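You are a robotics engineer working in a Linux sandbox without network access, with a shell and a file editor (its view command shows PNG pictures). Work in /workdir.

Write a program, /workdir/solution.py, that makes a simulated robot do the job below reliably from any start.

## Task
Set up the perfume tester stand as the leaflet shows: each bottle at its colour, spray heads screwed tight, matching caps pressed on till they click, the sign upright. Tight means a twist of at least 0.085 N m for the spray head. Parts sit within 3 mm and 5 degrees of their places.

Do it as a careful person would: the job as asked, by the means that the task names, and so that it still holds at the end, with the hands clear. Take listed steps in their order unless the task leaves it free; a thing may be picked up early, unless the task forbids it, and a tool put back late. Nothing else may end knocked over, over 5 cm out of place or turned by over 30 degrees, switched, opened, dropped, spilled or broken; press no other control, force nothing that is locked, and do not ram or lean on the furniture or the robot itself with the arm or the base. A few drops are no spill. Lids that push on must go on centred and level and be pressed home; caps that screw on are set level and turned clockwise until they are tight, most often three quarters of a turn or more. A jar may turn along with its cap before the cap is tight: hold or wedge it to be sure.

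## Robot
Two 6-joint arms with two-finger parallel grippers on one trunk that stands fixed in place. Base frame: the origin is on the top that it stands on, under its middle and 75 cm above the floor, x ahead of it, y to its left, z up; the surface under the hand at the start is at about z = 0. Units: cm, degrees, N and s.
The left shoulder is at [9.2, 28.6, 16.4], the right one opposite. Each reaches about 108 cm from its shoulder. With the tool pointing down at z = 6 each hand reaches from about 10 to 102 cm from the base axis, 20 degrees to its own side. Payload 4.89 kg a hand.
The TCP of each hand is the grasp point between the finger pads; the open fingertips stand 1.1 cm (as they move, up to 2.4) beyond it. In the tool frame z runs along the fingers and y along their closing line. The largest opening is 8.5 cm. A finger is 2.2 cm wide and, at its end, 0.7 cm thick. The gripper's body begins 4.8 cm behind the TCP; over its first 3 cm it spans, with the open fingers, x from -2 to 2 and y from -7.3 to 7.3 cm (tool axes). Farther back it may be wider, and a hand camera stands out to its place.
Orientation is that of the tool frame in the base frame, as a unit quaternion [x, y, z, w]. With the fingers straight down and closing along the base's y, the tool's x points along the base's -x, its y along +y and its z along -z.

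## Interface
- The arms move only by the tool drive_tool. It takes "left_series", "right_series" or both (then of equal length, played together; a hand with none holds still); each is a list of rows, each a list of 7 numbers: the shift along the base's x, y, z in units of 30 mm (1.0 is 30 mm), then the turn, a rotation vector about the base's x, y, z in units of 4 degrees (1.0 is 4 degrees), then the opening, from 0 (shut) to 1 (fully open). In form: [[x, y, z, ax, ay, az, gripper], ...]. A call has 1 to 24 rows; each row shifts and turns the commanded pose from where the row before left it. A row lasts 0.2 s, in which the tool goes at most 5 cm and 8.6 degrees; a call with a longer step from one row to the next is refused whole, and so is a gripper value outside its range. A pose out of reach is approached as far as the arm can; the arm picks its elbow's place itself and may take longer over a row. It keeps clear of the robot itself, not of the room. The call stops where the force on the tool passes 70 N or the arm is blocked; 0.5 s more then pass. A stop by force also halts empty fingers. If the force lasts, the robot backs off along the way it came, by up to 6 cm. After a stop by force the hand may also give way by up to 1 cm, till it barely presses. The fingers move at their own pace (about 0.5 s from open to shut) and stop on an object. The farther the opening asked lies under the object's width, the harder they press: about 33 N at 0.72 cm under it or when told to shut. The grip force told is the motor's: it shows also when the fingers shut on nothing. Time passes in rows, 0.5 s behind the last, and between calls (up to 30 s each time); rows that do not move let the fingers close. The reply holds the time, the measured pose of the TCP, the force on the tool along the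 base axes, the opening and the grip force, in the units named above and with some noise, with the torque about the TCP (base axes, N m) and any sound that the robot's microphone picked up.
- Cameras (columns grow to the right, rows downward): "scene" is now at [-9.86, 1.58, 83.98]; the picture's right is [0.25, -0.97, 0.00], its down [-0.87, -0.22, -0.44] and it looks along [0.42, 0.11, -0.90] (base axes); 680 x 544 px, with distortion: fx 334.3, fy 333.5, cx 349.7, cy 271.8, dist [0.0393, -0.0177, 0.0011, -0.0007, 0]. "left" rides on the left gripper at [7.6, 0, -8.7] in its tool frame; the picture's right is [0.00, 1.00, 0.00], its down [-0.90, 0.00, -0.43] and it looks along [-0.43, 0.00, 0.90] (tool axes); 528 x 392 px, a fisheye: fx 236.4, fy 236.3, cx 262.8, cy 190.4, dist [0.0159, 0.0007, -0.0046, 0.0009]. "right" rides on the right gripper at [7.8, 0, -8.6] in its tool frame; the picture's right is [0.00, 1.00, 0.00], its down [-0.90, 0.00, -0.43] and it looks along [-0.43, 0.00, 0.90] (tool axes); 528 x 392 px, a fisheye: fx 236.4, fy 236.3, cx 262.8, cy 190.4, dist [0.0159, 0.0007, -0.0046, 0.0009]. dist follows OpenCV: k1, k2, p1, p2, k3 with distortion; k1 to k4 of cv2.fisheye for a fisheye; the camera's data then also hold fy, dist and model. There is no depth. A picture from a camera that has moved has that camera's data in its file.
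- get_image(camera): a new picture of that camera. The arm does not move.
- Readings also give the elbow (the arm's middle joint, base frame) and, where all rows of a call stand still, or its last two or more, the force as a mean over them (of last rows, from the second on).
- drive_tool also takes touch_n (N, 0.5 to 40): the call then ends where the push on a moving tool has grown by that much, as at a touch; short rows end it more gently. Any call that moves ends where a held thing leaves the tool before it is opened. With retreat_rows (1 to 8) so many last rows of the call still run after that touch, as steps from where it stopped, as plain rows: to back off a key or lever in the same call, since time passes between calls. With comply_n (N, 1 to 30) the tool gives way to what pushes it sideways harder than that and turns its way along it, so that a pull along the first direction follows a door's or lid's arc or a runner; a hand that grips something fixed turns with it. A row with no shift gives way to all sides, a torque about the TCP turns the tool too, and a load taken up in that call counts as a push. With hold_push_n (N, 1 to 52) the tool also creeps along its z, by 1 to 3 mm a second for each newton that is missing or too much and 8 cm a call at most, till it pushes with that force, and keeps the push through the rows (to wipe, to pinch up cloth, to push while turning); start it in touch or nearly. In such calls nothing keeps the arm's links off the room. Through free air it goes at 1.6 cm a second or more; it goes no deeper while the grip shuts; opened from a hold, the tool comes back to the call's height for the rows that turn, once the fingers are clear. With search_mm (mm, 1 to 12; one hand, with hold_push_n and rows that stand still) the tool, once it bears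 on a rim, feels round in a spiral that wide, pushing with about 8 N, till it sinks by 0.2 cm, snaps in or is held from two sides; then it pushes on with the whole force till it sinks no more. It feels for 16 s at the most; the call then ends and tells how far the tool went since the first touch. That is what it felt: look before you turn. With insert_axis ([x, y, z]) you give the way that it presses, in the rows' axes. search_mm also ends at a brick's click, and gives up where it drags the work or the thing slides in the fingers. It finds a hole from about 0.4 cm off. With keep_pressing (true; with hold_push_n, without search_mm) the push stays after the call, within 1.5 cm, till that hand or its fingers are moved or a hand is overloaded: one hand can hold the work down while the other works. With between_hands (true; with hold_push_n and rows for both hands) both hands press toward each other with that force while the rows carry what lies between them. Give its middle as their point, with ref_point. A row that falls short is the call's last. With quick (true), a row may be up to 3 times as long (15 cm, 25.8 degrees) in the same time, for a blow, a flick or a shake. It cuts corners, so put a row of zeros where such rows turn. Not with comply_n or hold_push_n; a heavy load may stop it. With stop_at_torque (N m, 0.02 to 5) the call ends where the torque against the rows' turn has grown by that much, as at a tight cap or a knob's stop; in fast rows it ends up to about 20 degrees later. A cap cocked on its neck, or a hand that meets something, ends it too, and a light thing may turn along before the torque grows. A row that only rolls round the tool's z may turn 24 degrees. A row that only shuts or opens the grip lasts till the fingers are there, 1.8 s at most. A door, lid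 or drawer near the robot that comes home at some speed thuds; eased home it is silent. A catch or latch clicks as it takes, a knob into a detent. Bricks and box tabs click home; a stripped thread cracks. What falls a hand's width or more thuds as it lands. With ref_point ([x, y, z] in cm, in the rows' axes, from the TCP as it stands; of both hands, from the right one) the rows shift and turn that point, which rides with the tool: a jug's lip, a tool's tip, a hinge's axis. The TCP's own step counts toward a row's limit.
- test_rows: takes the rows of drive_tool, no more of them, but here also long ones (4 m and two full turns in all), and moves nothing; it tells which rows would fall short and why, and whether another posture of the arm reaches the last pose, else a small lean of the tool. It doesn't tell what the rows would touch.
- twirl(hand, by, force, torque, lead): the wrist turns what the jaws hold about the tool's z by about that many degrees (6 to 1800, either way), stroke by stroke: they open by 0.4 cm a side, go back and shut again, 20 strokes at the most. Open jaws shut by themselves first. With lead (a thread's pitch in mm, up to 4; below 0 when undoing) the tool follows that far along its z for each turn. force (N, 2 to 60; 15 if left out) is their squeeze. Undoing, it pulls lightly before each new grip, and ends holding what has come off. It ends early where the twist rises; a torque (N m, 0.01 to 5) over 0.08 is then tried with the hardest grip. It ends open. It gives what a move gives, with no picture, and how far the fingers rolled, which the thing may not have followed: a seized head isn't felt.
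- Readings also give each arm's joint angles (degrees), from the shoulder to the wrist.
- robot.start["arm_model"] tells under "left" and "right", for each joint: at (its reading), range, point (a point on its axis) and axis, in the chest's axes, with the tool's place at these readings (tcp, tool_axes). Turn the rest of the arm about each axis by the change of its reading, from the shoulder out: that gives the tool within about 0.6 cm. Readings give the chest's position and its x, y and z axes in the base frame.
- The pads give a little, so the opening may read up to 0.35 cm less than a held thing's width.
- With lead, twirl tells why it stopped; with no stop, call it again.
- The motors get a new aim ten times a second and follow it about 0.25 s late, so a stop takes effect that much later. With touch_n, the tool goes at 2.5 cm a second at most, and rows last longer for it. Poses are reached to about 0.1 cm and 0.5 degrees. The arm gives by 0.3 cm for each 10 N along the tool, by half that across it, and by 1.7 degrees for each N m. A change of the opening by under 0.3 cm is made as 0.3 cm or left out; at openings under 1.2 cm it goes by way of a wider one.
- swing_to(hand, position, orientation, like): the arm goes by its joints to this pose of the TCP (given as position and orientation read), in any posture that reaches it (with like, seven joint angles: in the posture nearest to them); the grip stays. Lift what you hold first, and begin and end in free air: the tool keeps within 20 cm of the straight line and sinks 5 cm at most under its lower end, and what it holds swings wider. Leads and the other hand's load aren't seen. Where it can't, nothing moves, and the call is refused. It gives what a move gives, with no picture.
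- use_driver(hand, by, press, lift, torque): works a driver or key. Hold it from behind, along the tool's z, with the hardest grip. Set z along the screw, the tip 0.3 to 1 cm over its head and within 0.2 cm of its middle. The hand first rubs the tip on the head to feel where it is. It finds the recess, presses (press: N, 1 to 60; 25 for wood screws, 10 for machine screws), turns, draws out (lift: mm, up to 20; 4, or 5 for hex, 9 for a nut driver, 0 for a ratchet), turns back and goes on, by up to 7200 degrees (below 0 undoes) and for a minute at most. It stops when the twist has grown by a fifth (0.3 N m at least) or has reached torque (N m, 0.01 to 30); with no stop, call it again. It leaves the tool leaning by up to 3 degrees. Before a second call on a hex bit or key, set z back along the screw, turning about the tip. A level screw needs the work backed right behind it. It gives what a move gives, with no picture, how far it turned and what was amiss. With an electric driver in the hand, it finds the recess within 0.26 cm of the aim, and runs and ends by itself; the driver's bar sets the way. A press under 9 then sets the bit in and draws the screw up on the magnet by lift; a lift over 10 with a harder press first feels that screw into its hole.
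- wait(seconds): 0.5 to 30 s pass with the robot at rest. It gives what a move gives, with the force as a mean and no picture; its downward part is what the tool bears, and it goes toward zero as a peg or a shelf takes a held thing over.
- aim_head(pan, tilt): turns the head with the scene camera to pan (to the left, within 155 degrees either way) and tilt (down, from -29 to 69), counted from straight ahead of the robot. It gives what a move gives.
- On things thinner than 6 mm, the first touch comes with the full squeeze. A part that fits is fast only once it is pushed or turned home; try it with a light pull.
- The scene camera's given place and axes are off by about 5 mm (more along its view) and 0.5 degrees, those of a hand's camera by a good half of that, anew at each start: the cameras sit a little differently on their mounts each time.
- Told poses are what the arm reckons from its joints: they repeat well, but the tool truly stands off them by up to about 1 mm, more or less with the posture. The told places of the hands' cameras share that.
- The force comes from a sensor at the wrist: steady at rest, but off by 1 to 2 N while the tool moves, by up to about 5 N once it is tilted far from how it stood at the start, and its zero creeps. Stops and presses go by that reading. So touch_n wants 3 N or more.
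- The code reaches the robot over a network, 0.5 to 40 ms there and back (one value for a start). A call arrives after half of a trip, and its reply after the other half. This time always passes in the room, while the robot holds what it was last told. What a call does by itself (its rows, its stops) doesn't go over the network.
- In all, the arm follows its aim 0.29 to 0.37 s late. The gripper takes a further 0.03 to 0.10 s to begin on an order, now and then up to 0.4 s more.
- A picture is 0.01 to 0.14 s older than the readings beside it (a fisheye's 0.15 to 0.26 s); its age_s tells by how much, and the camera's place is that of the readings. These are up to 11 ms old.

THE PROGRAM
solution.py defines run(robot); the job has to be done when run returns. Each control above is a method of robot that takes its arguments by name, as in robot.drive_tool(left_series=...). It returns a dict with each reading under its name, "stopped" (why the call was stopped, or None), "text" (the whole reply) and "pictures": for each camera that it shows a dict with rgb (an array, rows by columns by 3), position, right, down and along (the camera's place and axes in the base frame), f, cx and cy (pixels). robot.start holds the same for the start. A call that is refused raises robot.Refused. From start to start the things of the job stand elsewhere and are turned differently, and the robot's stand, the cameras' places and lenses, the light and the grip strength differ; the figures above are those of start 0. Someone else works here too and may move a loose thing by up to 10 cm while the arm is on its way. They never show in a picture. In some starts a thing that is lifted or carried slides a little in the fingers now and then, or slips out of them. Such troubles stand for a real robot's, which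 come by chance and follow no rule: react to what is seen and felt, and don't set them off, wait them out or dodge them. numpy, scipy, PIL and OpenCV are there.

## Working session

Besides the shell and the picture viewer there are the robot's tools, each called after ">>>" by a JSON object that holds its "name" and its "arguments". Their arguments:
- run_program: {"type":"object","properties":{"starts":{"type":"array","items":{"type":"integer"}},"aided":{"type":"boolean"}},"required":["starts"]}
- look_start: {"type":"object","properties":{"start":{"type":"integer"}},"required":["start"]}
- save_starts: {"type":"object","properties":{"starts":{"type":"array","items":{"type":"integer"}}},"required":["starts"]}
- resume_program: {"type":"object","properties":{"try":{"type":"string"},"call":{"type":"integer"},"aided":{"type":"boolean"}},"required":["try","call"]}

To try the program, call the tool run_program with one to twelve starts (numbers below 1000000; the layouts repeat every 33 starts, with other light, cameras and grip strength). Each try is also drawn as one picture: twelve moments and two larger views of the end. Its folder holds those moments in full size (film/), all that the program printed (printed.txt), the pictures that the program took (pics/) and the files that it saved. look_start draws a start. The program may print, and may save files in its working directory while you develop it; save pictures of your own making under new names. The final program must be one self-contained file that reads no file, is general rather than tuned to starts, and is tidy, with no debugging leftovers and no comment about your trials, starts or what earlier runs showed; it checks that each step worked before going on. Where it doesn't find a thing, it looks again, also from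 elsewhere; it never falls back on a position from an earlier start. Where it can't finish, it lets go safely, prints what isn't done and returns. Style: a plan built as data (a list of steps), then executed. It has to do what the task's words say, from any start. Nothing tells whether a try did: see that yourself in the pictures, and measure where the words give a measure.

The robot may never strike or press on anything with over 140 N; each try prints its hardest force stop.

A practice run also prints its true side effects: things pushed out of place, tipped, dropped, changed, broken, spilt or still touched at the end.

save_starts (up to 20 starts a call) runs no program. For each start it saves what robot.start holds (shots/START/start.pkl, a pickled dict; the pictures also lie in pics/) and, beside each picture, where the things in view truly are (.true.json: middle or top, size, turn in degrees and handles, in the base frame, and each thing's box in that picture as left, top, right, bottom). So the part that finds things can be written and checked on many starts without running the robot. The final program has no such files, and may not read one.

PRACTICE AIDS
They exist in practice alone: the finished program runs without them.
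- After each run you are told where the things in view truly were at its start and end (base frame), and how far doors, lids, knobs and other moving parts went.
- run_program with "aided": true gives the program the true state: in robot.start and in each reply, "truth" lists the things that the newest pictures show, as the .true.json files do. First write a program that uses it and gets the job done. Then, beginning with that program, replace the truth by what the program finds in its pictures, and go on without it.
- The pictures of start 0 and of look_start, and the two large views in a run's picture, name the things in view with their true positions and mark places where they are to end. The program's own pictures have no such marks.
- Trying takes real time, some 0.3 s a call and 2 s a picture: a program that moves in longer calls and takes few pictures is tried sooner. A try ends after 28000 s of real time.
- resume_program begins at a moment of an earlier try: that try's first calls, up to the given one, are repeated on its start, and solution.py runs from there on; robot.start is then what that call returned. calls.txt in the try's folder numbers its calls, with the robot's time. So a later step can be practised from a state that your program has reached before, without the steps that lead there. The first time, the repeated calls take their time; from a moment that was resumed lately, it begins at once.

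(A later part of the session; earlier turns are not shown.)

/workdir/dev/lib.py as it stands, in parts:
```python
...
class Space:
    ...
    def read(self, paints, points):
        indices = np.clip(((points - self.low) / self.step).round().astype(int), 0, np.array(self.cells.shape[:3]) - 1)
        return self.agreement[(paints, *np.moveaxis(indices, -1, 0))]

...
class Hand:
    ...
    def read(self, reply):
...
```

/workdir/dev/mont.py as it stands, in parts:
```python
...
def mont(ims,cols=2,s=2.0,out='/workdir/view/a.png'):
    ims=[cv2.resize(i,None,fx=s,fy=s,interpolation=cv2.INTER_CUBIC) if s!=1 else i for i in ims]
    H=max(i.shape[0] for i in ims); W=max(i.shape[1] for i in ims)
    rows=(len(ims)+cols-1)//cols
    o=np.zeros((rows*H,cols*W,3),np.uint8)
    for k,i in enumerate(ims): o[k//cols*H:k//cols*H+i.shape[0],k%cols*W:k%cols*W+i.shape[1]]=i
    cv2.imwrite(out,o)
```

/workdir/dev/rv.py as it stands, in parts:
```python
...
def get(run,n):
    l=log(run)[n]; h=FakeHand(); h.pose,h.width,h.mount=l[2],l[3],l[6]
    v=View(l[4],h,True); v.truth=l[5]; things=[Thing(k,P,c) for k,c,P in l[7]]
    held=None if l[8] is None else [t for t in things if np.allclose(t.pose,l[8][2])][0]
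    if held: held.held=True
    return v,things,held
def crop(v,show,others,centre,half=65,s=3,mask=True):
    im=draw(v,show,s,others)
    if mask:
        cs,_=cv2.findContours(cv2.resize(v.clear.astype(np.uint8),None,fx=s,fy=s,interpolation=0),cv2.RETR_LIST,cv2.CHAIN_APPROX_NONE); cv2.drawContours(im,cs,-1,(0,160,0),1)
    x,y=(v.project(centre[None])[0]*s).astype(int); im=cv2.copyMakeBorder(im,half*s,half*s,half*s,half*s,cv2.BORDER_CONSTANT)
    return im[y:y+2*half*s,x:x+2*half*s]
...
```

>>> {"name": "run_program", "arguments": {"starts": [110,113,119,148,150,163,145,108,165,166,169,170], "aided": true}}

```text
start 110: the program ran to its end; ended at 1114 s after 476 calls; force stops 0; side effects: none; picture: runs/025_start110/film.png
truly, at the start (base frame, cm): tester stand middle [29.8, -13.9, 1.8], turned 5.0 degrees; pink rose tester middle [28.0, 20.4, 4.6], turned -90.0 degrees; yellow lemon tester middle [28.0, 34.8, 4.6], turned -90.0 degrees; blue ocean tester middle [27.8, 7.7, 3.8], turned -90.0 degrees; green mint tester middle [28.0, 27.6, 4.6], turned -90.0 degrees; scent sign middle [40.5, 31.0, 8.3], turned -90.0 degrees; spray head middle [34.8, 34.8, 5.0], turned -90.0 degrees; pink tester cap middle [21.3, 27.6, 2.7], turned -90.0 degrees; spray head middle [37.5, 28.0, 2.0], turned -175.0 degrees; yellow tester cap middle [21.3, 13.2, 2.7], turned -90.0 degrees; spray head middle [37.6, 20.9, 2.0], turned 158.0 degrees; blue tester cap middle [21.3, 34.8, 2.7], turned -90.0 degrees; spray head middle [37.6, 6.4, 1.1], turned -144.0 degrees; green tester cap middle [21.3, 20.4, 2.7], turned -90.0 degrees; perfume bottle trigger middle [66.2, -13.8, 2.9], turned to -0.0 degrees (shut 0.0, open 16.0); tester stand leaflet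 middle [55.9, 18.9, 13.3], turned -90.0 degrees
truly, at the end (base frame, cm): tester stand middle [29.8, -13.9, 1.8], turned 5.0 degrees; pink rose tester middle [20.3, -15.8, 5.0], turned -174.0 degrees; yellow lemon tester middle [26.7, -15.3, 5.0], turned -84.0 degrees; blue ocean tester middle [33.1, -14.8, 5.0], turned -84.0 degrees; green mint tester middle [39.5, -14.3, 5.0], turned 94.0 degrees; scent sign middle [41.6, 31.0, 8.3], turned -90.0 degrees; spray head middle [20.3, -15.8, 6.6], turned -165.0 degrees; pink tester cap middle [21.3, 27.6, 2.7], turned -90.0 degrees; spray head middle [39.5, -14.3, 7.2], turned -171.0 degrees; yellow tester cap middle [21.3, 13.2, 2.7], turned -90.0 degrees; spray head middle [33.1, -14.8, 6.6], turned -32.0 degrees; blue tester cap middle [21.3, 34.8, 2.7], turned -90.0 degrees; spray head middle [26.7, -15.3, 6.6], turned -40.0 degrees; green tester cap middle [21.3, 20.4, 2.7], turned -90.0 degrees; tester stand leaflet middle [55.9, 18.9, 13.3], turned -90.0 degrees; folded sweatshirt middle [87.4, 28.6, 13.8], turned -101.0 degrees
truly, parts that move: perfume bottle trigger turns from 0 (shut) to 16 (open) degrees: -0 at the start, -0 to -0 on the way, -0 at the end
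seat the green spray head: the left arm touched something
seat the green bottle: the spray head isn't where it was
seat the green spray head: the green spray head is nowhere to be seen
seat the green spray head: the green spray head is nowhere to be seen
seat the green spray head: the green spray head is nowhere to be seen
seat the green spray head: the green spray head is nowhere to be seen
seat the green spray head: the green spray head is nowhere to be seen
Not done: seat the green spray head, tighten the green spray head, seat the pink cap, press the pink cap, seat the yellow cap, press the yellow cap, seat the blue cap, press the blue cap, seat the green cap, press the green cap, seat the sign, straighten the sign, check
END t1114/w2023

start 113: the program ran to its end; ended at 1122 s after 417 calls; force stops 0; side effects: none; picture: runs/025_start113/film.png
truly, at the start (base frame, cm): tester stand middle [25.9, -9.4, 1.8], turned 47.0 degrees; pink rose tester middle [28.0, 20.4, 4.6], turned -90.0 degrees; yellow lemon tester middle [28.0, 34.8, 4.6], turned -90.0 degrees; blue ocean tester middle [29.3, 13.9, 4.6], turned 135.0 degrees; green mint tester middle [28.0, 27.6, 4.6], turned -90.0 degrees; scent sign middle [40.5, 31.0, 8.3], turned -90.0 degrees; spray head middle [37.4, 36.9, 2.0], turned 1.0 degrees; pink tester cap middle [21.3, 27.6, 2.7], turned -90.0 degrees; spray head middle [34.8, 27.6, 5.0], turned -90.0 degrees; yellow tester cap middle [19.4, 6.2, 1.6], turned -5.0 degrees; spray head middle [38.4, 19.0, 2.0], turned 162.0 degrees; blue tester cap middle [21.3, 34.8, 2.7], turned -90.0 degrees; spray head middle [38.1, 2.7, 1.2], turned 92.0 degrees; green tester cap middle [20.4, 19.8, 2.7], turned -88.0 degrees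; perfume bottle trigger middle [66.2, -13.8, 2.9], turned to -0.0 degrees (shut 0.0, open 16.0); perfume spray bottle middle [62.9, -20.7, 2.9], turned 173.0 degrees
truly, at the end (base frame, cm): tester stand middle [25.9, -9.4, 1.8], turned 47.0 degrees; pink rose tester middle [20.2, -17.2, 5.0], turned -42.0 degrees; yellow lemon tester middle [24.6, -12.5, 5.0], turned -133.0 degrees; blue ocean tester middle [29.0, -7.8, 5.0], turned 137.0 degrees; green mint tester middle [33.3, -3.2, 5.0], turned -132.0 degrees; scent sign middle [22.7, -6.4, 9.1], turned 47.0 degrees; pink tester cap middle [20.2, -17.2, 9.3], turned -144.0 degrees; yellow tester cap middle [24.6, -12.5, 9.3], turned 138.0 degrees; blue tester cap middle [29.0, -7.8, 9.3], turned 38.0 degrees; green tester cap middle [33.3, -3.2, 9.3], turned -99.0 degrees; tester stand leaflet middle [55.4, 22.9, 13.3], turned -90.0 degrees; folded sweatshirt middle [87.4, 28.6, 13.8], turned -101.0 degrees
truly, parts that move: perfume bottle trigger turns from 0 (shut) to 16 (open) degrees: -0 at the start, -0 to -0 on the way, -0 at the end
seat the green spray head: the fingers shut to 0.0 cm on the spray head
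The tester stand is set up.
END t1122/w1979

start 119: the program ran to its end; ended at 1210 s after 451 calls; force stops 0; side effects: none; picture: runs/025_start119/film.png
truly, at the start (base frame, cm): tester stand middle [26.2, -9.7, 1.8], turned 162.0 degrees; pink rose tester middle [27.6, 20.4, 4.6], turned -88.0 degrees; yellow lemon tester middle [25.9, 44.5, 1.8], turned -159.0 degrees; blue ocean tester middle [27.9, 13.2, 4.6], turned -88.0 degrees; green mint tester middle [27.3, 27.6, 4.6], turned -88.0 degrees; scent sign middle [39.6, 31.5, 8.3], turned -88.0 degrees; spray head middle [36.4, 36.2, 2.0], turned 166.0 degrees; pink tester cap middle [20.6, 27.3, 2.7], turned -88.0 degrees; spray head middle [34.1, 27.8, 5.0], turned -88.0 degrees; yellow tester cap middle [21.4, 9.8, 2.7], turned -30.0 degrees; spray head middle [36.9, 22.1, 2.0], turned 12.0 degrees; blue tester cap middle [20.7, 32.4, 2.7], turned -76.0 degrees; spray head middle [35.9, 6.2, 1.2], turned 89.0 degrees; green tester cap middle [20.9, 20.1, 2.7], turned -88.0 degrees; tester stand leaflet middle [55.2, 18.4, 13.3], turned -91.0 degrees; perfume bottle trigger middle [66.2, -13.8, 2.9], turned to -0.0 degrees (shut 0.0, open 16.0)
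truly, at the end (base frame, cm): tester stand middle [26.2, -9.6, 1.8], turned 163.0 degrees; pink rose tester middle [35.7, -11.4, 5.0], turned -107.0 degrees; yellow lemon tester middle [29.6, -9.4, 5.0], turned -16.0 degrees; blue ocean tester middle [23.5, -7.5, 5.0], turned -107.0 degrees; green mint tester middle [17.4, -5.6, 5.0], turned -107.0 degrees; scent sign middle [24.8, -14.0, 9.1], turned 163.0 degrees; pink tester cap middle [35.7, -11.4, 9.3], turned -81.0 degrees; yellow tester cap middle [29.6, -9.4, 9.3], turned -32.0 degrees; blue tester cap middle [23.5, -7.5, 9.3], turned 58.0 degrees; green tester cap middle [17.4, -5.6, 9.3], turned -128.0 degrees; tester stand leaflet middle [55.2, 18.4, 13.3], turned -91.0 degrees; folded sweatshirt middle [87.4, 28.6, 13.8], turned -101.0 degrees
truly, parts that move: perfume bottle trigger turns from 0 (shut) to 16 (open) degrees: -0 at the start, -0 to -0 on the way, -0 at the end
seat the blue bottle: the blue bottle shifted in the fingers
seat the blue bottle: the blue bottle slipped out of the fingers
seat the blue spray head: the spray head slipped out of the fingers
The tester stand is set up.
END t1210/w2061

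start 148: the program ran to its end; ended at 1028 s after 397 calls; force stops 0; side effects: none; picture: runs/025_start148/film.png
truly, at the start (base frame, cm): tester stand middle [32.4, -6.8, 1.8], turned -58.0 degrees; pink rose tester middle [28.0, 20.4, 4.6], turned -90.0 degrees; yellow lemon tester middle [28.0, 34.8, 4.6], turned -90.0 degrees; blue ocean tester middle [28.0, 13.2, 4.6], turned -90.0 degrees; green mint tester middle [28.0, 27.6, 4.6], turned -90.0 degrees; scent sign middle [40.5, 31.0, 8.3], turned -90.0 degrees; spray head middle [37.5, 34.4, 2.0], turned -178.0 degrees; pink tester cap middle [21.3, 27.6, 2.7], turned -90.0 degrees; spray head middle [34.8, 27.6, 5.0], turned -90.0 degrees; yellow tester cap middle [21.3, 13.2, 2.7], turned -90.0 degrees; spray head middle [38.2, 22.0, 2.0], turned -18.0 degrees; blue tester cap middle [21.2, 37.9, 2.7], turned 83.0 degrees; spray head middle [34.8, 13.2, 5.0], turned -90.0 degrees; green tester cap middle [21.8, 17.8, 2.7], turned 94.0 degrees; tester stand leaflet middle [56.0, 15.0, 13.3], turned -90.0 degrees; perfume bottle trigger middle [66.2, -13.8, 2.9], turned to -0.0 degrees (shut 0.0, open 16.0)
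truly, at the end (base frame, cm): tester stand middle [32.4, -6.8, 1.8], turned -58.0 degrees; pink rose tester middle [26.3, 0.7, 5.0], turned -147.0 degrees; yellow lemon tester middle [29.7, -4.7, 5.0], turned -147.0 degrees; blue ocean tester middle [33.0, -10.2, 5.0], turned -147.0 degrees; green mint tester middle [36.4, -15.7, 5.0], turned -148.0 degrees; scent sign middle [36.0, -4.6, 9.1], turned -58.0 degrees; pink tester cap middle [26.3, 0.7, 9.3], turned -132.0 degrees; yellow tester cap middle [29.7, -4.7, 9.3], turned -59.0 degrees; blue tester cap middle [33.0, -10.2, 9.3], turned 51.0 degrees; green tester cap middle [36.4, -15.7, 9.3], turned 84.0 degrees; tester stand leaflet middle [56.0, 15.0, 13.3], turned -90.0 degrees; folded sweatshirt middle [87.4, 28.6, 13.8], turned -101.0 degrees
truly, parts that move: perfume bottle trigger turns from 0 (shut) to 16 (open) degrees: -0 at the start, -0 to -0 on the way, -0 at the end
seat the green bottle: the green bottle shifted in the fingers
seat the green bottle: the green bottle slipped out of the fingers
The tester stand is set up.
END t1028/w1859

start 150: the program ran to its end; ended at 1151 s after 432 calls; force stops 0; side effects: none; picture: runs/025_start150/film.png
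truly, at the start (base frame, cm): tester stand middle [30.0, -14.1, 1.8], turned 19.0 degrees; pink rose tester middle [27.7, 19.1, 4.6], turned -9.0 degrees; yellow lemon tester middle [27.3, 38.2, 4.6], turned 100.0 degrees; blue ocean tester middle [27.8, 4.3, 1.8], turned -118.0 degrees; green mint tester middle [28.0, 27.6, 4.6], turned -90.0 degrees; scent sign middle [40.5, 31.0, 8.3], turned -90.0 degrees; spray head middle [37.7, 32.6, 2.0], turned 0.0 degrees; pink tester cap middle [21.3, 27.6, 2.7], turned -90.0 degrees; spray head middle [34.8, 27.6, 5.0], turned -90.0 degrees; yellow tester cap middle [20.9, 10.9, 2.7], turned -39.0 degrees; spray head middle [37.4, 20.4, 2.0], turned -1.0 degrees; blue tester cap middle [21.3, 34.8, 2.7], turned -90.0 degrees; spray head middle [38.3, 7.3, 1.1], turned -121.0 degrees; green tester cap middle [21.3, 20.4, 2.7], turned -90.0 degrees; perfume bottle trigger middle [66.2, -13.8, 2.9], turned to -0.0 degrees (shut 0.0, open 16.0); perfume spray bottle middle [62.9, -20.7, 2.9], turned 173.0 degrees
truly, at the end (base frame, cm): tester stand middle [30.0, -14.1, 1.8], turned 19.0 degrees; pink rose tester middle [21.4, -18.4, 5.0], turned -71.0 degrees; yellow lemon tester middle [27.4, -16.3, 5.0], turned 19.0 degrees; blue ocean tester middle [33.4, -14.2, 5.0], turned 109.0 degrees; green mint tester middle [39.5, -12.0, 5.0], turned -70.0 degrees; scent sign middle [28.5, -10.0, 9.1], turned 19.0 degrees; pink tester cap middle [21.4, -18.4, 9.3], turned -145.0 degrees; yellow tester cap middle [27.4, -16.3, 9.3], turned -56.0 degrees; blue tester cap middle [33.4, -14.2, 9.3], turned 45.0 degrees; green tester cap middle [39.5, -12.0, 9.3], turned -102.0 degrees; tester stand leaflet middle [56.0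, 15.0, 13.3], turned -90.0 degrees; folded sweatshirt middle [87.4, 28.6, 13.8], turned -101.0 degrees
truly, parts that move: perfume bottle trigger turns from 0 (shut) to 16 (open) degrees: -0 at the start, -0 to -0 on the way, -0 at the end
seat the green cap: the green cap isn't where it was
The tester stand is set up.
END t1151/w2023

start 163: the program ran to its end; ended at 1163 s after 407 calls; force stops 0; side effects: none; picture: runs/025_start163/film.png
truly, at the start (base frame, cm): tester stand middle [29.5, -15.7, 1.8], turned -3.0 degrees; pink rose tester middle [28.0, 20.4, 4.6], turned -90.0 degrees; yellow lemon tester middle [28.0, 34.8, 4.6], turned -90.0 degrees; blue ocean tester middle [30.1, 7.1, 3.8], turned -1.0 degrees; green mint tester middle [31.6, 25.6, 4.6], turned -179.0 degrees; scent sign middle [40.5, 31.0, 8.3], turned -90.0 degrees; spray head middle [34.8, 34.8, 5.0], turned -90.0 degrees; pink tester cap middle [21.3, 27.6, 2.7], turned -90.0 degrees; spray head middle [37.9, 25.6, 2.0], turned -11.0 degrees; yellow tester cap middle [19.6, 7.1, 1.9], turned -13.0 degrees; spray head middle [38.2, 17.5, 2.0], turned -3.0 degrees; blue tester cap middle [21.3, 34.8, 2.7], turned -90.0 degrees; spray head middle [36.4, 8.9, 1.2], turned -9.0 degrees; green tester cap middle [21.3, 20.4, 2.7], turned -90.0 degrees; perfume spray bottle middle [62.9, -20.7, 2.9], turned 173.0 degrees; perfume bottle trigger middle [66.2, -13.8, 2.9], turned to -0.0 degrees (shut 0.0, open 16.0)
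truly, at the end (base frame, cm): tester stand middle [29.5, -15.6, 1.8], turned -4.0 degrees; pink rose tester middle [19.9, -16.1, 5.0], turned -94.0 degrees; yellow lemon tester middle [26.2, -16.6, 5.0], turned -93.0 degrees; blue ocean tester middle [32.6, -17.0, 5.0], turned -4.0 degrees; green mint tester middle [39.0, -17.5, 5.0], turned 176.0 degrees; scent sign middle [29.8, -10.9, 9.1], turned -4.0 degrees; pink tester cap middle [19.9, -16.1, 9.3], turned -146.0 degrees; yellow tester cap middle [26.2, -16.6, 9.3], turned -35.0 degrees; blue tester cap middle [32.6, -17.0, 9.3], turned 54.0 degrees; green tester cap middle [39.0, -17.5, 9.3], turned -122.0 degrees; tester stand leaflet middle [55.6, 23.6, 13.3], turned -92.0 degrees; folded sweatshirt middle [87.4, 28.6, 13.8], turned -101.0 degrees
truly, parts that move: perfume bottle trigger turns from 0 (shut) to 16 (open) degrees: -0 at the start, -0 to -0 on the way, -0 at the end
seat the yellow spray head: the spray head isn't where it was
The tester stand is set up.
END t1163/w2001

start 145: the program ran to its end; ended at 1092 s after 411 calls; force stops 0; side effects: none; picture: runs/025_start145/film.png
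truly, at the start (base frame, cm): tester stand middle [27.6, -13.9, 1.8], turned 22.0 degrees; pink rose tester middle [28.0, 20.4, 4.6], turned -90.0 degrees; yellow lemon tester middle [31.5, 44.3, 1.8], turned -104.0 degrees; blue ocean tester middle [28.0, 13.2, 4.6], turned -90.0 degrees; green mint tester middle [27.3, 30.2, 4.6], turned -115.0 degrees; scent sign middle [40.5, 31.0, 8.3], turned -90.0 degrees; spray head middle [35.0, 39.3, 1.2], turned 110.0 degrees; pink tester cap middle [21.3, 27.6, 2.7], turned -90.0 degrees; spray head middle [34.8, 27.6, 5.0], turned -90.0 degrees; yellow tester cap middle [21.3, 13.2, 2.7], turned -90.0 degrees; spray head middle [34.8, 20.4, 5.0], turned -90.0 degrees; blue tester cap middle [24.0, 42.0, 1.6], turned 166.0 degrees; spray head middle [31.8, 16.0, 2.0], turned 6.0 degrees; green tester cap middle [18.7, 20.4, 2.7], turned 165.0 degrees; tester stand leaflet middle [56.0, 15.8, 13.3], turned -89.0 degrees; tester parts board middle [30.5, 24.0, 2.9], turned -90.0 degrees
truly, at the end (base frame, cm): tester stand middle [27.6, -13.9, 1.8], turned 22.0 degrees; pink rose tester middle [19.1, -18.7, 5.0], turned -156.0 degrees; yellow lemon tester middle [25.0, -16.2, 5.0], turned -157.0 degrees; blue ocean tester middle [31.0, -13.8, 5.0], turned -157.0 degrees; green mint tester middle [36.9, -11.3, 5.0], turned -68.0 degrees; scent sign middle [25.9, -9.8, 9.1], turned 22.0 degrees; pink tester cap middle [19.1, -18.7, 9.3], turned -140.0 degrees; yellow tester cap middle [25.0, -16.2, 9.3], turned -107.0 degrees; blue tester cap middle [31.0, -13.8, 9.3], turned -36.0 degrees; green tester cap middle [37.0, -11.3, 9.4], turned 137.0 degrees; tester stand leaflet middle [56.0, 15.8, 13.3], turned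 -89.0 degrees; folded sweatshirt middle [87.4, 28.6, 13.8], turned -101.0 degrees
truly, parts that move: perfume bottle trigger turns from 0 (shut) to 16 (open) degrees: -0 at the start, -0 to -0 on the way, -0 at the end
The tester stand is set up.
END t1092/w1920

start 108: the program ran to its end; ended at 1029 s after 373 calls; force stops 0; side effects: none; picture: runs/025_start108/film.png
truly, at the start (base frame, cm): tester stand middle [28.5, -13.4, 1.8], turned -163.0 degrees; pink rose tester middle [28.0, 20.4, 4.6], turned -90.0 degrees; yellow lemon tester middle [27.2, 33.3, 4.6], turned -173.0 degrees; blue ocean tester middle [29.1, 13.9, 4.6], turned -47.0 degrees; green mint tester middle [28.0, 27.6, 4.6], turned -90.0 degrees; scent sign middle [40.5, 31.0, 8.3], turned -90.0 degrees; spray head middle [37.8, 35.9, 2.0], turned -2.0 degrees; pink tester cap middle [21.6, 26.1, 2.7], turned 72.0 degrees; spray head middle [38.5, 25.4, 2.0], turned -175.0 degrees; yellow tester cap middle [18.9, 11.7, 2.7], turned -62.0 degrees; spray head middle [34.8, 20.4, 5.0], turned -90.0 degrees; blue tester cap middle [21.3, 34.8, 2.7], turned -90.0 degrees; spray head middle [34.9, 7.9, 1.2], turned 72.0 degrees; green tester cap middle [21.3, 20.4, 2.7], turned -90.0 degrees; perfume bottle trigger middle [66.2, -13.8, 2.9], turned to -0.0 degrees (shut 0.0, open 16.0); tester stand leaflet middle [55.2, 20.6, 13.3], turned -90.0 degrees
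truly, at the end (base frame, cm): tester stand middle [28.5, -13.4, 1.8], turned -163.0 degrees; pink rose tester middle [37.4, -9.4, 5.0], turned -73.0 degrees; yellow lemon tester middle [31.2, -11.3, 5.0], turned -72.0 degrees; blue ocean tester middle [25.1, -13.2, 5.0], turned -73.0 degrees; green mint tester middle [18.9, -15.0, 5.0], turned -163.0 degrees; scent sign middle [29.9, -17.7, 9.1], turned -163.0 degrees; pink tester cap middle [37.4, -9.4, 9.3], turned 72.0 degrees; yellow tester cap middle [31.2, -11.3, 9.3], turned -82.0 degrees; blue tester cap middle [25.1, -13.2, 9.3], turned 36.0 degrees; green tester cap middle [18.9, -15.0, 9.3], turned -119.0 degrees; tester stand leaflet middle [55.2, 20.6, 13.3], turned -90.0 degrees; folded sweatshirt middle [87.4, 28.6, 13.8], turned -101.0 degrees
truly, parts that move: perfume bottle trigger turns from 0 (shut) to 16 (open) degrees: -0 at the start, -0 to -0 on the way, -0 at the end
The tester stand is set up.
END t1028/w1846

start 165: the program ran to its end; ended at 1012 s after 433 calls; force stops 0; side effects: none; picture: runs/025_start165/film.png
truly, at the start (base frame, cm): tester stand middle [27.5, -17.6, 1.8], turned -179.0 degrees; pink rose tester middle [28.0, 20.4, 4.6], turned -90.0 degrees; yellow lemon tester middle [28.0, 34.8, 4.6], turned -90.0 degrees; blue ocean tester middle [28.0, 13.2, 4.6], turned -90.0 degrees; green mint tester middle [28.0, 27.6, 4.6], turned -90.0 degrees; scent sign middle [40.5, 31.0, 8.3], turned -90.0 degrees; spray head middle [32.5, 44.0, 1.2], turned -168.0 degrees; pink tester cap middle [22.9, 26.6, 2.7], turned 102.0 degrees; spray head middle [34.8, 27.6, 5.0], turned -90.0 degrees; yellow tester cap middle [20.0, 10.7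, 2.7], turned 35.0 degrees; spray head middle [34.8, 20.4, 5.0], turned -90.0 degrees; blue tester cap middle [21.3, 34.8, 2.7], turned -90.0 degrees; spray head middle [38.5, 14.1, 2.0], turned -6.0 degrees; green tester cap middle [22.6, 21.1, 2.7], turned 126.0 degrees; tester stand leaflet middle [55.6, 15.4, 13.3], turned -87.0 degrees; perfume bottle trigger middle [66.2, -13.8, 2.9], turned to -0.0 degrees (shut 0.0, open 16.0)
truly, at the end (base frame, cm): tester stand middle [27.5, -17.6, 1.8], turned -179.0 degrees; pink rose tester middle [37.1, -16.3, 5.0], turned -178.0 degrees; yellow lemon tester middle [30.7, -16.4, 5.0], turned -88.0 degrees; blue ocean tester middle [24.3, -16.5, 5.0], turned -88.0 degrees; green mint tester middle [17.9, -16.6, 5.0], turned -89.0 degrees; scent sign middle [40.3, 31.0, 8.3], turned -90.0 degrees; spray head middle [30.7, -16.4, 6.6], turned 106.0 degrees; pink tester cap middle [22.9, 26.6, 2.7], turned 102.0 degrees; spray head middle [37.1, -16.3, 6.6], turned -134.0 degrees; yellow tester cap middle [20.0, 10.7, 2.7], turned 35.0 degrees; spray head middle [26.8, 21.1, 3.2], turned 170.0 degrees; blue tester cap middle [21.3, 34.8, 2.7], turned -90.0 degrees; spray head middle [24.3, -16.5, 6.6], turned -4.0 degrees; green tester cap middle [22.4, 21.1, 2.7], turned 126.0 degrees; tester stand leaflet middle [55.6, 15.4, 13.3], turned -87.0 degrees; folded sweatshirt middle [87.4, 28.6, 13.8], turned -101.0 degrees
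truly, parts that move: perfume bottle trigger turns from 0 (shut) to 16 (open) degrees: -0 at the start, -0 to -0 on the way, -0 at the end
seat the yellow spray head: the spray head won't go into its place
seat the green spray head: the green spray head is nowhere to be seen
seat the green spray head: there is no room to grasp the spray head
seat the green spray head: the fingers met something on their way to the spray head
seat the green spray head: the green spray head is nowhere to be seen
seat the green spray head: the green spray head is nowhere to be seen
seat the green spray head: the green spray head is nowhere to be seen
Not done: seat the green spray head, tighten the green spray head, seat the pink cap, press the pink cap, seat the yellow cap, press the yellow cap, seat the blue cap, press the blue cap, seat the green cap, press the green cap, seat the sign, straighten the sign, check
END t1012/w1891

start 166: the program ran to its end; ended at 1060 s after 395 calls; force stops 0; side effects: none; picture: runs/025_start166/film.png
truly, at the start (base frame, cm): tester stand middle [29.1, -10.3, 1.8], turned -105.0 degrees; pink rose tester middle [28.0, 20.4, 4.6], turned -90.0 degrees; yellow lemon tester middle [29.2, 44.1, 1.8], turned -87.0 degrees; blue ocean tester middle [31.4, 12.3, 4.6], turned 12.0 degrees; green mint tester middle [29.4, 26.0, 4.6], turned 65.0 degrees; scent sign middle [40.6, 31.0, 8.3], turned -90.0 degrees; spray head middle [34.0, 38.4, 4.8], turned -101.0 degrees; pink tester cap middle [21.5, 26.4, 2.7], turned 81.0 degrees; spray head middle [34.8, 27.6, 5.0], turned -90.0 degrees; yellow tester cap middle [20.2, 6.1, 1.6], turned -171.0 degrees; spray head middle [34.8, 20.4, 5.0], turned -90.0 degrees;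 blue tester cap middle [22.8, 38.4, 2.7], turned -180.0 degrees; spray head middle [37.3, 10.8, 2.0], turned 147.0 degrees; green tester cap middle [19.8, 19.2, 2.7], turned 57.0 degrees; perfume bottle trigger middle [66.2, -13.8, 2.9], turned to -0.0 degrees (shut 0.0, open 16.0); perfume spray bottle middle [62.9, -20.7, 2.9], turned 173.0 degrees
truly, at the end (base frame, cm): tester stand middle [29.1, -10.3, 1.8], turned -105.0 degrees; pink rose tester middle [30.3, -0.7, 5.0], turned -14.0 degrees; yellow lemon tester middle [28.7, -6.9, 5.0], turned 166.0 degrees; blue ocean tester middle [27.2, -13.1, 5.0], turned -105.0 degrees; green mint tester middle [25.5, -19.3, 5.0], turned -14.0 degrees; scent sign middle [33.5, -11.4, 9.1], turned -105.0 degrees; pink tester cap middle [30.3, -0.7, 9.3], turned 48.0 degrees; yellow tester cap middle [28.7, -6.9, 9.3], turned -106.0 degrees; blue tester cap middle [27.2, -13.1, 9.3], turned -65.0 degrees; green tester cap middle [25.5, -19.3, 9.3], turned 18.0 degrees; tester stand leaflet middle [55.3, 16.0, 13.3], turned -89.0 degrees; folded sweatshirt middle [87.4, 28.6, 13.8], turned -101.0 degrees
truly, parts that move: perfume bottle trigger turns from 0 (shut) to 16 (open) degrees: -0 at the start, -0 to -0 on the way, -0 at the end
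The tester stand is set up.
END t1060/w1860

start 169: the program ran to its end; ended at 1132 s after 473 calls; force stops 0; side effects: none; picture: runs/025_start169/film.png
truly, at the start (base frame, cm): tester stand middle [28.5, -9.3, 1.8], turned -29.0 degrees; pink rose tester middle [28.0, 20.4, 4.6], turned -90.0 degrees; yellow lemon tester middle [28.7, 38.2, 4.6], turned 153.0 degrees; blue ocean tester middle [28.0, 13.2, 4.6], turned -90.0 degrees; green mint tester middle [26.3, 30.0, 4.6], turned 79.0 degrees; scent sign middle [40.5, 31.0, 8.3], turned -90.0 degrees; spray head middle [37.1, 39.5, 1.2], turned -108.0 degrees; pink tester cap middle [21.3, 27.6, 2.7], turned -90.0 degrees; spray head middle [34.8, 27.6, 5.0], turned -90.0 degrees; yellow tester cap middle [18.6, 6.9, 1.9], turned 72.0 degrees; spray head middle [38.0, 21.2, 2.0], turned 20.0 degrees; blue tester cap middle [21.3, 34.8, 2.7], turned -90.0 degrees; spray head middle [37.7, 9.4, 2.0], turned 103.0 degrees; green tester cap middle [21.3, 20.4, 2.7], turned -90.0 degrees; perfume bottle trigger middle [66.2, -13.8, 2.9], turned to -0.0 degrees (shut 0.0, open 16.0); tester stand leaflet middle [55.3, 14.8, 13.3], turned -92.0 degrees
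truly, at the end (base frame, cm): tester stand middle [28.5, -9.3, 1.8], turned -29.0 degrees; pink rose tester middle [20.3, -4.4, 5.4], turned -119.0 degrees; yellow lemon tester middle [25.1, -8.8, 5.0], turned 62.0 degrees; blue ocean tester middle [30.7, -11.9, 5.0], turned -117.0 degrees; green mint tester middle [36.3, -15.0, 5.0], turned 62.0 degrees; scent sign middle [40.5, 31.0, 8.3], turned -90.0 degrees; spray head middle [30.7, -11.9, 6.6], turned -5.0 degrees; pink tester cap middle [14.9, -13.2, 1.6], turned 158.0 degrees; spray head middle [21.0, -3.1, 6.0], turned -161.0 degrees; yellow tester cap middle [18.6, 6.9, 1.9], turned 72.0 degrees; spray head middle [36.3, -15.0, 6.6], turned 16.0 degrees; blue tester cap middle [21.3, 34.8, 2.7], turned -90.0 degrees; spray head middle [25.1, -8.8, 6.6], turned -148.0 degrees; green tester cap middle [21.3, 20.4, 2.7], turned -90.0 degrees; tester stand leaflet middle [55.3, 14.8, 13.3], turned -92.0 degrees
truly, parts that move: perfume bottle trigger turns from 0 (shut) to 16 (open) degrees: -0 at the start, -0 to -0 on the way, -0 at the end
press the pink cap: the pink cap hasn't clicked
seat the pink bottle: the pink bottle is nowhere to be seen
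seat the pink bottle: the pink bottle is nowhere to be seen
seat the pink bottle: the pink bottle is nowhere to be seen
seat the pink bottle: the pink bottle is nowhere to be seen
seat the pink bottle: the pink bottle is nowhere to be seen
seat the pink bottle: the pink bottle is nowhere to be seen
Not done: seat the pink bottle, seat the pink cap, press the pink cap, seat the yellow cap, press the yellow cap, seat the blue cap, press the blue cap, seat the green cap, press the green cap, seat the sign, straighten the sign, check
END t1132/w1971

start 170: the program ran to its end; ended at 1068 s after 405 calls; force stops 0; side effects: none; picture: runs/025_start170/film.png
truly, at the start (base frame, cm): tester stand middle [25.9, -12.2, 1.8], turned 33.0 degrees; pink rose tester middle [28.0, 20.4, 4.6], turned -90.0 degrees; yellow lemon tester middle [28.0, 34.8, 4.6], turned -90.0 degrees; blue ocean tester middle [28.0, 13.2, 4.6], turned -90.0 degrees; green mint tester middle [28.0, 27.6, 4.6], turned -90.0 degrees; scent sign middle [40.5, 31.0, 8.3], turned -90.0 degrees; spray head middle [34.8, 34.8, 5.0], turned -90.0 degrees; pink tester cap middle [21.3, 27.6, 2.7], turned -90.0 degrees; spray head middle [34.8, 27.6, 5.0], turned -90.0 degrees; yellow tester cap middle [22.4, 6.2, 1.6], turned 7.0 degrees; spray head middle [31.3, 22.8, 2.0], turned 5.0 degrees; blue tester cap middle [21.5, 36.8, 2.7], turned -1.0 degrees; spray head middle [37.7, 8.3, 1.2], turned -5.0 degrees; green tester cap middle [19.5, 20.7, 2.7], turned -148.0 degrees; tester stand leaflet middle [54.8, 16.6, 13.3], turned -90.0 degrees; perfume bottle trigger middle [66.2, -13.8, 2.9], turned to -0.0 degrees (shut 0.0, open 16.0)
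truly, at the end (base frame, cm): tester stand middle [25.7, -12.0, 1.8], turned 32.0 degrees; pink rose tester middle [18.2, -18.1, 5.0], turned -148.0 degrees; yellow lemon tester middle [23.6, -14.7, 5.0], turned -148.0 degrees; blue ocean tester middle [29.1, -11.3, 5.0], turned -148.0 degrees; green mint tester middle [34.5, -7.9, 5.0], turned -147.0 degrees; scent sign middle [23.5, -8.5, 9.1], turned 32.0 degrees; pink tester cap middle [18.2, -18.1, 9.3], turned -142.0 degrees; yellow tester cap middle [23.6, -14.7, 9.3], turned 120.0 degrees; blue tester cap middle [29.1, -11.3, 9.3], turned -50.0 degrees; green tester cap middle [34.5, -7.9, 9.3], turned -173.0 degrees; tester stand leaflet middle [54.8, 16.6, 13.3], turned -90.0 degrees; folded sweatshirt middle [87.4, 28.6, 13.8], turned -101.0 degrees
truly, parts that move: perfume bottle trigger turns from 0 (shut) to 16 (open) degrees: -0 at the start, -0 to -0 on the way, -0 at the end
seat the green spray head: the fingers shut to 0.0 cm on the spray head
The tester stand is set up.
END t1068/w1959
```

```bash
cd /workdir; grep -n -B12 -A14 "arm touched" runs/025_start110/trace.txt | cut -c1-220; grep -c "leant" runs/025*/trace.txt
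```

```text
77-## seat the green spray head t605/w1234
78-   v33 spray head d [-0.03  0.01  0.  ] 0.3 s0.77 err [ 0.09 -0.14 -0.02]
79-  take left spray head(37.59,27.86,1.98|90) lean 15/90 w1.7 o2.3 g[-1.   3.1  5.3]
80-   v34 grip spray head d [-0.07 -0.02 -0.13] [-0. -0.  0.] s0.61 err [ 0.12 -0.11  0.16]
81-   . 656.0 {'touch_n': 4} z4.30 F [-0.2, 0.1, 0.6] row 6 (left): touch was asked; the commanded pose now lies o
82-  let go spray head(19.93,-0.00,1.35|90)
83-   v35 spray head d [-0.18  0.24  0.  ] 0.2 s0.75 err [ 0.02 -0.16 -0.02]
84-  take left spray head(19.82,0.24,1.18|90) lean 30/60 w2.4 o3.2 g[1.7 0.  6.3]
85-   v36 grip spray head d [-0.02  0.02 -0.02] [-0.   0.2 -0. ] s0.63 err [-0.    0.02  0.01]
86-   v36 stand d [-0.11  0.05  0.  ] 0.1 s0.69 err [-0.06 -0.06  0.  ]
87-   . 700.1 {'touch_n': 5} z10.54 F [1.4, -1.8, 3.7] row 23 (left): touch was asked; the commanded pose now lies 
88-   . 718.2 {'hold_push_n': 5, 'search_mm': 3} z9.68 F [2.9, 0.2, 6.7] the left went: [0.06, 0.15, -0.12] the left forearm leant on something, up to 9 N
89:seat the green spray head: the left arm touched something
90-## surveyed t766/w1562 v 53 missing [('bottle', 'green', 1)] sign 1 seated 6
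91-   v53 grip spray head d [-0.03 -0.03 -0.08] [-0.   0.2 -0.1] s0.58 err [-0.02 -0.06  0.1 ]
92-   . 779.6 {'touch_n': 4} z3.92 F [0.7, -0.8, -0.6] row 4 (left): touch was asked; the commanded pose now lies o
93-   . 781.0 {'touch_n': 4} z3.74 F [0.4, -1.0, 0.2] row 5 (left): touch was asked; the commanded pose now lies o
94-  let go spray head(27.99,-0.01,2.12|90)
95-## surveyed t803/w1628 v 61 missing [] sign 1 seated 6
96-## seat the green bottle t803/w1628
97-   v61 green bottle d [ 0.05 -0.01  0.01] 0.2 s0.71 err [ 0.1  -0.09  0.01]
98-  take left green bottle(29.60,-1.59,1.81|90) lean 30/60 w3.6 o4.7 g[1.  0.  5.5]
99-   v62 grip green bottle d [-0.03  0.01 -0.09] [0.  0.3 0. ] s0.38 err [ 0.04 -0.25  0.06]
100-   . 836.3 {'touch_n': 4} z5.67 F [-1.5, 4.1, -1.0] row 6 (left): touch was asked; the commanded pose now lies o
101-  let go green bottle(38.98,0.99,3.99|0)
102-   v63 green bottle d [0.03 0.36 0.  ] 0.7 s0.59 err [ 0.03 -0.14  0.  ]
103-seat the green bottle: the spray head isn't where it was
runs/025_start108/trace.txt:0
runs/025_start110/trace.txt:1
runs/025_start113/trace.txt:0
runs/025_start119/trace.txt:0
runs/025_start145/trace.txt:0
runs/025_start148/trace.txt:0
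runs/025_start150/trace.txt:0
runs/025_start163/trace.txt:0
runs/025_start165/trace.txt:0
runs/025_start166/trace.txt:0
runs/025_start169/trace.txt:0
runs/025_start170/trace.txt:0
```

```bash
cd /workdir; grep -n -B22 -A4 "hasn't clicked" runs/025_start169/trace.txt | cut -c1-220; grep -n -A14 "## seat the pink spray" runs/025_start169/trace.txt | cut -c1-200
```

```text
97-  take left pink cap(21.37,27.67,2.70|0) lean 15/15 w3.3 o4.7 g[0.5 0.  4.2]
98-   v37 grip pink cap d [-0.06 -0.    0.31] [ 0. -0.  0.] s0.50 err [ 0.03 -0.16 -0.31]
99-   v37 stand d [0.01 0.   0.  ] 0.1 s0.80 err [0.03 0.06 0.  ]
100-   . 772.6 {'touch_n': 12} z12.75 F [0.9, -0.3, 1.0] row 15 (left): touch was asked; the commanded pose now lies 
101-   . 789.9 {'hold_push_n': 12, 'search_mm': 3} z12.70 F [-2.2, 3.4, 9.8] the left went: [0.14, -0.12, -0.04]
102-   v38 grip pink cap d [-0.   -0.   -0.05] [0. 0. 0.] s0.43 err [ 0.12 -0.18 -0.34]
103-   v38 stand d [0.   0.02 0.  ] 0.0 s0.85 err [0.03 0.08 0.  ]
104-   v39 grip pink cap d [ 0.01 -0.01 -0.02] [-0.  0.  0.] s0.44 err [ 0.04 -0.1  -0.32]
105-   v39 stand d [-0.01 -0.    0.  ] 0.1 s0.84 err [0.02 0.07 0.  ]
106-   . 796.3 {'touch_n': 12} z15.38 F [1.1, 0.0, -1.0] row 6 (left): touch was asked; the commanded pose now lies o
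107-   . 806.3 {'hold_push_n': 12, 'search_mm': 3} z14.03 F [2.0, 0.1, -0.1] the left went: [0.47, 0.74, -1.34] row 3 (left): it sank and bears again, or is held from two s
108-   v40 grip pink cap d [ 0.01 -0.01 -0.01] [ 0. -0.  0.] s0.44 err [ 0.11 -0.09 -0.29]
109-   v40 stand d [ 0.02 -0.02  0.  ] 0.1 s0.85 err [0.03 0.05 0.  ]
110-   v41 grip pink cap d [ 0.01 -0.    0.01] [ 0. -0.  0.] s0.43 err [ 0.04 -0.18 -0.33]
111-   v41 stand d [-0.05  0.02  0.  ] 0.0 s0.83 err [-0.02  0.07  0.  ]
112-  let go pink cap(19.53,-5.59,9.25|0)
113-## press the pink cap t818/w1532
114-   v42 stand d [0.02 0.02 0.  ] 0.1 s0.79 err [0.   0.09 0.  ]
115-   . 826.8 {'hold_push_n': 15} z13.30 F [-2.2, -0.6, 14.5]
116-   . 829.4 {'hold_push_n': 28} z13.13 F [-5.7, -1.1, 27.1]
117-   . 832.0 {'hold_push_n': 40} z13.06 F [-8.3, -1.1, 38.2]
118-   . 834.7 {'hold_push_n': 52} z12.99 F [-8.3, -3.6, 50.8]
119:press the pink cap: the pink cap hasn't clicked
120-## surveyed t882/w1644 v 59 missing [('bottle', 'pink', 1)] sign 1 seated 7
121-## seat the pink bottle t882/w1644
122-seat the pink bottle: the pink bottle is nowhere to be seen
123-## surveyed t930/w1706 v 75 missing [('bottle', 'pink', 1)] sign 1 seated 7
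28:## seat the pink spray head t193/w412
29-   v18 spray head d [-0.01  0.02 -0.  ] 0.1 s0.63 err [0.02 0.09 0.03]
30-  take left spray head(34.82,27.69,5.03|0) lean 0/0 w2.4 o3.5 g[-0.   0.   7.3]
31-   v19 grip spray head d [0.   0.01 0.02] [ 0.  0. -0.] s0.60 err [ 0.02  0.   -0.07]
32-   v19 stand d [-0.   -0.02  0.  ] 0.2 s0.86 err [0.01 0.07 0.  ]
33-   . 218.3 {'touch_n': 5} z10.78 F [-0.3, -0.3, 0.3] row 3 (left): touch was asked; the commanded pose now lies o
34-  let go spray head(19.50,-5.69,7.24|0)
35-## tighten the pink spray head t221/w457
36-   v20 stand d [-0.02  0.    0.  ] 0.0 s0.84 err [-0.01  0.07  0.  ]
37-  take left spray head(19.50,-5.66,7.20|0) lean 0/0 w2.4 o3.6 g[0.  0.  7.4]
38-  let go spray head(19.51,-5.66,7.22|0)
39-   . 257.4 twirl z10.48 F [0.3, -0.3, -0.1] fingers rolled: 360.0 strokes: 4
40-   . 292.9 twirl z10.15 F [0.9, 0.0, -0.1] fingers rolled: 336.0 strokes: 5 stopped: the twist at the wrist rose to the torque asked for
41-## seat the yellow spray head t295/w596
42-   v21 spray head d [0.02 0.09 0.  ] 0.3 s0.69 err [-0.01  0.13 -0.02]
```

```bash
cd /workdir; cat > dev/capstat.py <<'EOF'
import sys,glob,re
for f in sorted(glob.glob('/workdir/runs/%s*/trace.txt'%sys.argv[1])):
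    L=open(f).read().split('\n'); out=[]
    for i,l in enumerate(L):
        m=re.match(r'  take \w+ \w+ cap.*lean (\d+)/(\d+) .* g\[(.*)\]',l)
        if m and int(m[2])<=15:
            gz=float(m[3].split()[2]); s='%s:'%m[2]
            for k in L[i+1:i+25]:
                g=re.search(r'grip .* d \[(.*?)\].* err \[(.*?)\]',k)
                if g: s+=' dz%s e%s'%(g[1].split()[2],g[2].split()[2])
                t=re.search(r"\{'(touch_n|hold_push_n)': 12.*?z(\S+)",k)
                if t: s+=' %s%.2f'%(t[1][0].upper(),float(t[2])-gz)
                if k.startswith('  let go'): s+=' ->'+k.split(',')[-1][:4]; break
            out.append(s)
    print(f.split('/')[-2][4:],' | '.join(out))
EOF
python dev/capstat.py 02[345] | cut -c1-230; grep -A8 "## press" runs/025_start108/trace.txt | cut -c1-120 | head -24
```

```text
start108 
start113 
start101 15: dz-0.06 e0.03 ->9.45 | 0: dz0.04 e-0.05 T8.35 H7.31 ->9.20 | 0: dz-0.05 e0. ->9.36 | 0: dz0.01 e0.03 ->9.49
start108 15: dz0.04 e0.03 ->9.46 | 0: dz0.05 e-0.01 ->9.41 | 0: dz0.02 e-0.01 ->9.46 | 0: dz0.06 e0.02 ->9.47
start110 
start113 
start116 15: dz-0.07 e0.14 ->9.53 | 0: dz-0. e0.09 ->9.48 | 0: dz-0.05 e-0.05 T8.35 H7.40 ->9.40 | 0: dz-0.01 e-0. T8.44 H7.53 ->9.46
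start119 
start145 15: dz0.05 e0. T8.54 H7.52 ->9.43 | 0: dz0.03 e-0.02 T7.55 ->9.42 | 0: dz-0.01 e-0.03 T7.50 ->9.41 | 0: dz0.07 e-0.03 T8.50 H7.50 ->9.41
start148 
start150 
start159 15: dz-0.04 e0.04 ->9.45 | 0: dz0.57 e-0.14 T8.88 H7.90 ->9.34 | 15: dz-0.01 e-0.05 T8.49 H7.51 ->9.41 | 0: dz0.1 e-0.1 T8.50 H7.51 ->9.36
start160 15: dz0.07 e-0.12 T8.47 H7.54 ->9.45 | 0: dz0.03 e-0.03 T8.52 H7.37 ->9.28 | 0: dz-0. e-0.03 ->9.38 | 0: dz0.03 e-0.08 T8.47 H7.38 ->9.29
start163 
start108 15: dz0.05 e-0.08 T8.39 H7.46 ->9.42 | 0: dz-0.02 e0.05 ->9.45 | 15: dz-0.14 e0.07 T8.27 H7.57 ->9.62 | 0: dz0. e-0.05 ->9.40
start110 
start113 15: dz-0.07 e0.04 ->9.48 | 0: dz0.01 e-0.01 T8.53 H7.53 ->9.53 | 15: dz-0.01 e0.13 ->9.58 | 0: dz0.04 e0.07 ->9.47
start119 15: dz0.04 e0.05 ->9.48 | 0: dz0.02 e0.05 ->9.43 | 15: dz-0.05 e0.04 ->9.44 | 0: dz0.05 e0.04 T8.58 H7.62 ->9.52
start145 15: dz0.01 e-0.07 ->9.37 | 0: dz-0.02 e-0.01 ->9.43 | 0: dz0.08 e-0.03 ->9.37 | 0: dz-0.1 e0.02 T8.37 H7.37 ->9.40
start148 15: dz-0.05 e0.03 T7.53 ->9.46 | 0: dz-0. e0.05 ->9.46 | 0: dz0.02 e0. ->9.45 | 0: dz-0.04 e0.01 T8.47 H7.49 ->9.53
start150 15: dz-0. e0.09 ->9.49 | 0: dz0.01 e-0.05 T8.44 H7.46 ->9.40 | 15: dz0.05 e-0.05 ->9.37 | 0: dz-0.04 e0. ->9.43
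start163 15: dz0.02 e0.16 T8.66 H7.72 ->9.64 | 0: dz-0.02 e-0.07 ->9.41 | 15: dz0.01 e0.1 ->9.49 | 0: dz-0.03 e0.04 ->9.48
start165 
start166 15: dz0. e0.06 ->9.45 | 0: dz0.02 e-0.02 ->9.42 | 15: dz-0. e0.16 T8.56 H7.61 ->9.51 | 0: dz0. e0.06 ->9.44
start169 15: dz0.31 e-0.31 T8.55 H8.50 dz-0.05 e-0.34 dz-0.02 e-0.32 T11.18 H9.83 dz-0.01 e-0.29 dz0.01 e-0.33 ->9.25
start170 15: dz-0.06 e0.03 T8.47 H7.47 ->9.45 | 0: dz0.04 e-0.01 ->9.36 | 0: dz0.08 e-0.03 T8.49 H7.50 ->9.38 | 0: dz-0.04 e0.05 ->9.43
## press the pink cap t810/w1539
   v40 stand d [-0.03 -0.    0.  ] 0.1 s0.89 err [ 0.07 -0.04  0.  ]
   . 817.4 {'touch_n': 4} z13.71 F [0.6, 0.1, 1.5] row 19 (left): touch was asked; the commanded pose now lies 
   . 819.3 {'hold_push_n': 15} z13.67 F [-0.4, 0.3, 14.2]
   . 822.0 {'hold_push_n': 28} z13.57 F [-3.6, 2.9, 27.8] heard: snap snap
## seat the yellow cap t824/w1564
   v41 yellow cap d [0.1  0.03 0.  ] 0.0 s0.60 err [ 0.15 -0.1   0.  ]
  take left yellow cap(19.05,11.60,2.70|0) lean 0/0 w3.3 o4.7 g[-0.   0.   4.4]
   v42 grip yellow cap d [-0.01  0.04 -0.02] [ 0. -0. -0.] s0.63 err [ 0.02 -0.11  0.05]
--
## press the yellow cap t849/w1600
   v43 stand d [0.02 0.01 0.  ] 0.0 s0.89 err [ 0.08 -0.04  0.  ]
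   . 856.3 {'touch_n': 4} z13.74 F [0.4, 0.1, 1.3] row 19 (left): touch was asked; the commanded pose now lies 
   . 858.1 {'hold_push_n': 15} z13.71 F [-2.0, 2.9, 14.7]
   . 860.8 {'hold_push_n': 28} z13.58 F [-2.0, 3.5, 25.8] heard: snap snap
## seat the blue cap t863/w1624
   v44 blue cap d [-0.03  0.03  0.01] 0.2 s0.73 err [ 0.09 -0.13  0.01]
  take left blue cap(21.39,34.67,2.71|0) lean 15/15 w3.3 o4.1 g[-0.5  0.   4.2]
   v45 grip blue cap d [-0.05  0.02 -0.14] [ 0. -0. -0.] s0.39 err [-0.1   0.17  0.07]
--
## press the blue cap t906/w1677
   v46 stand d [-0.  0.  0.] 0.0 s0.88 err [ 0.09 -0.05  0.  ]
   . 913.0 {'touch_n': 4} z13.71 F [0.4, 0.0, 1.4] row 19 (left): touch was asked; the commanded pose now lies 
   . 914.9 {'hold_push_n': 15} z13.68 F [-0.9, 1.7, 15.3]
```

```bash
cd /workdir/dev; export OMP_NUM_THREADS=1; cat > tmp.py <<'EOF'
from rv import *
run='025_start169'; ims=[]
for n in (37,38,39,40,41,42):
    v,T,held=get(run,n)
    b=[t for t in T if t.colour=='pink' and t.kind=='bottle'][0]
    print(n,[(t['name'][:9],t['centre'],t['tilt']) for t in v.truth if 'pink' in t['name'] or ('head' in t['name'] and np.hypot(*(np.array(t['centre'])-b.centre)[:2])<4)])
    ims.append(crop(v,[held] if held else [],T,b.centre+Z*7,half=80,s=2,mask=False))
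mont(ims,3,1)
EOF
python tmp.py; sed -n 101p ../runs/025_start169/trace.txt
```

```text
37 [('pink rose', [19.5, -5.7, 5.0], 0), ('pink test', [19.5, -5.5, 13.6], 0), ('spray hea', [19.5, -5.7, 6.7], 0)]
38 [('pink rose', [19.6, -5.7, 7.2], 7), ('pink test', [19.7, -5.7, 14.0], 1), ('spray hea', [19.7, -5.5, 8.9], 7)]
39 [('pink rose', [19.6, -5.7, 7.2], 7), ('pink test', [19.5, -5.5, 13.9], 1), ('spray hea', [19.7, -5.5, 8.9], 7)]
40 [('pink rose', [20.3, -4.4, 5.4], 74), ('pink test', [20.1, -4.7, 13.9], 4), ('spray hea', [21.1, -3.0, 5.9], 74)]
41 [('pink rose', [20.3, -4.4, 5.4], 74), ('pink test', [19.5, -5.5, 13.9], 1), ('spray hea', [21.1, -3.0, 5.9], 74)]
42 [('pink rose', [20.3, -4.4, 5.4], 74), ('pink test', [19.2, -5.9, 8.7], 16), ('spray hea', [21.1, -3.0, 5.9], 74)]
   . 789.9 {'hold_push_n': 12, 'search_mm': 3} z12.70 F [-2.2, 3.4, 9.8] the left went: [0.14, -0.12, -0.04]
```

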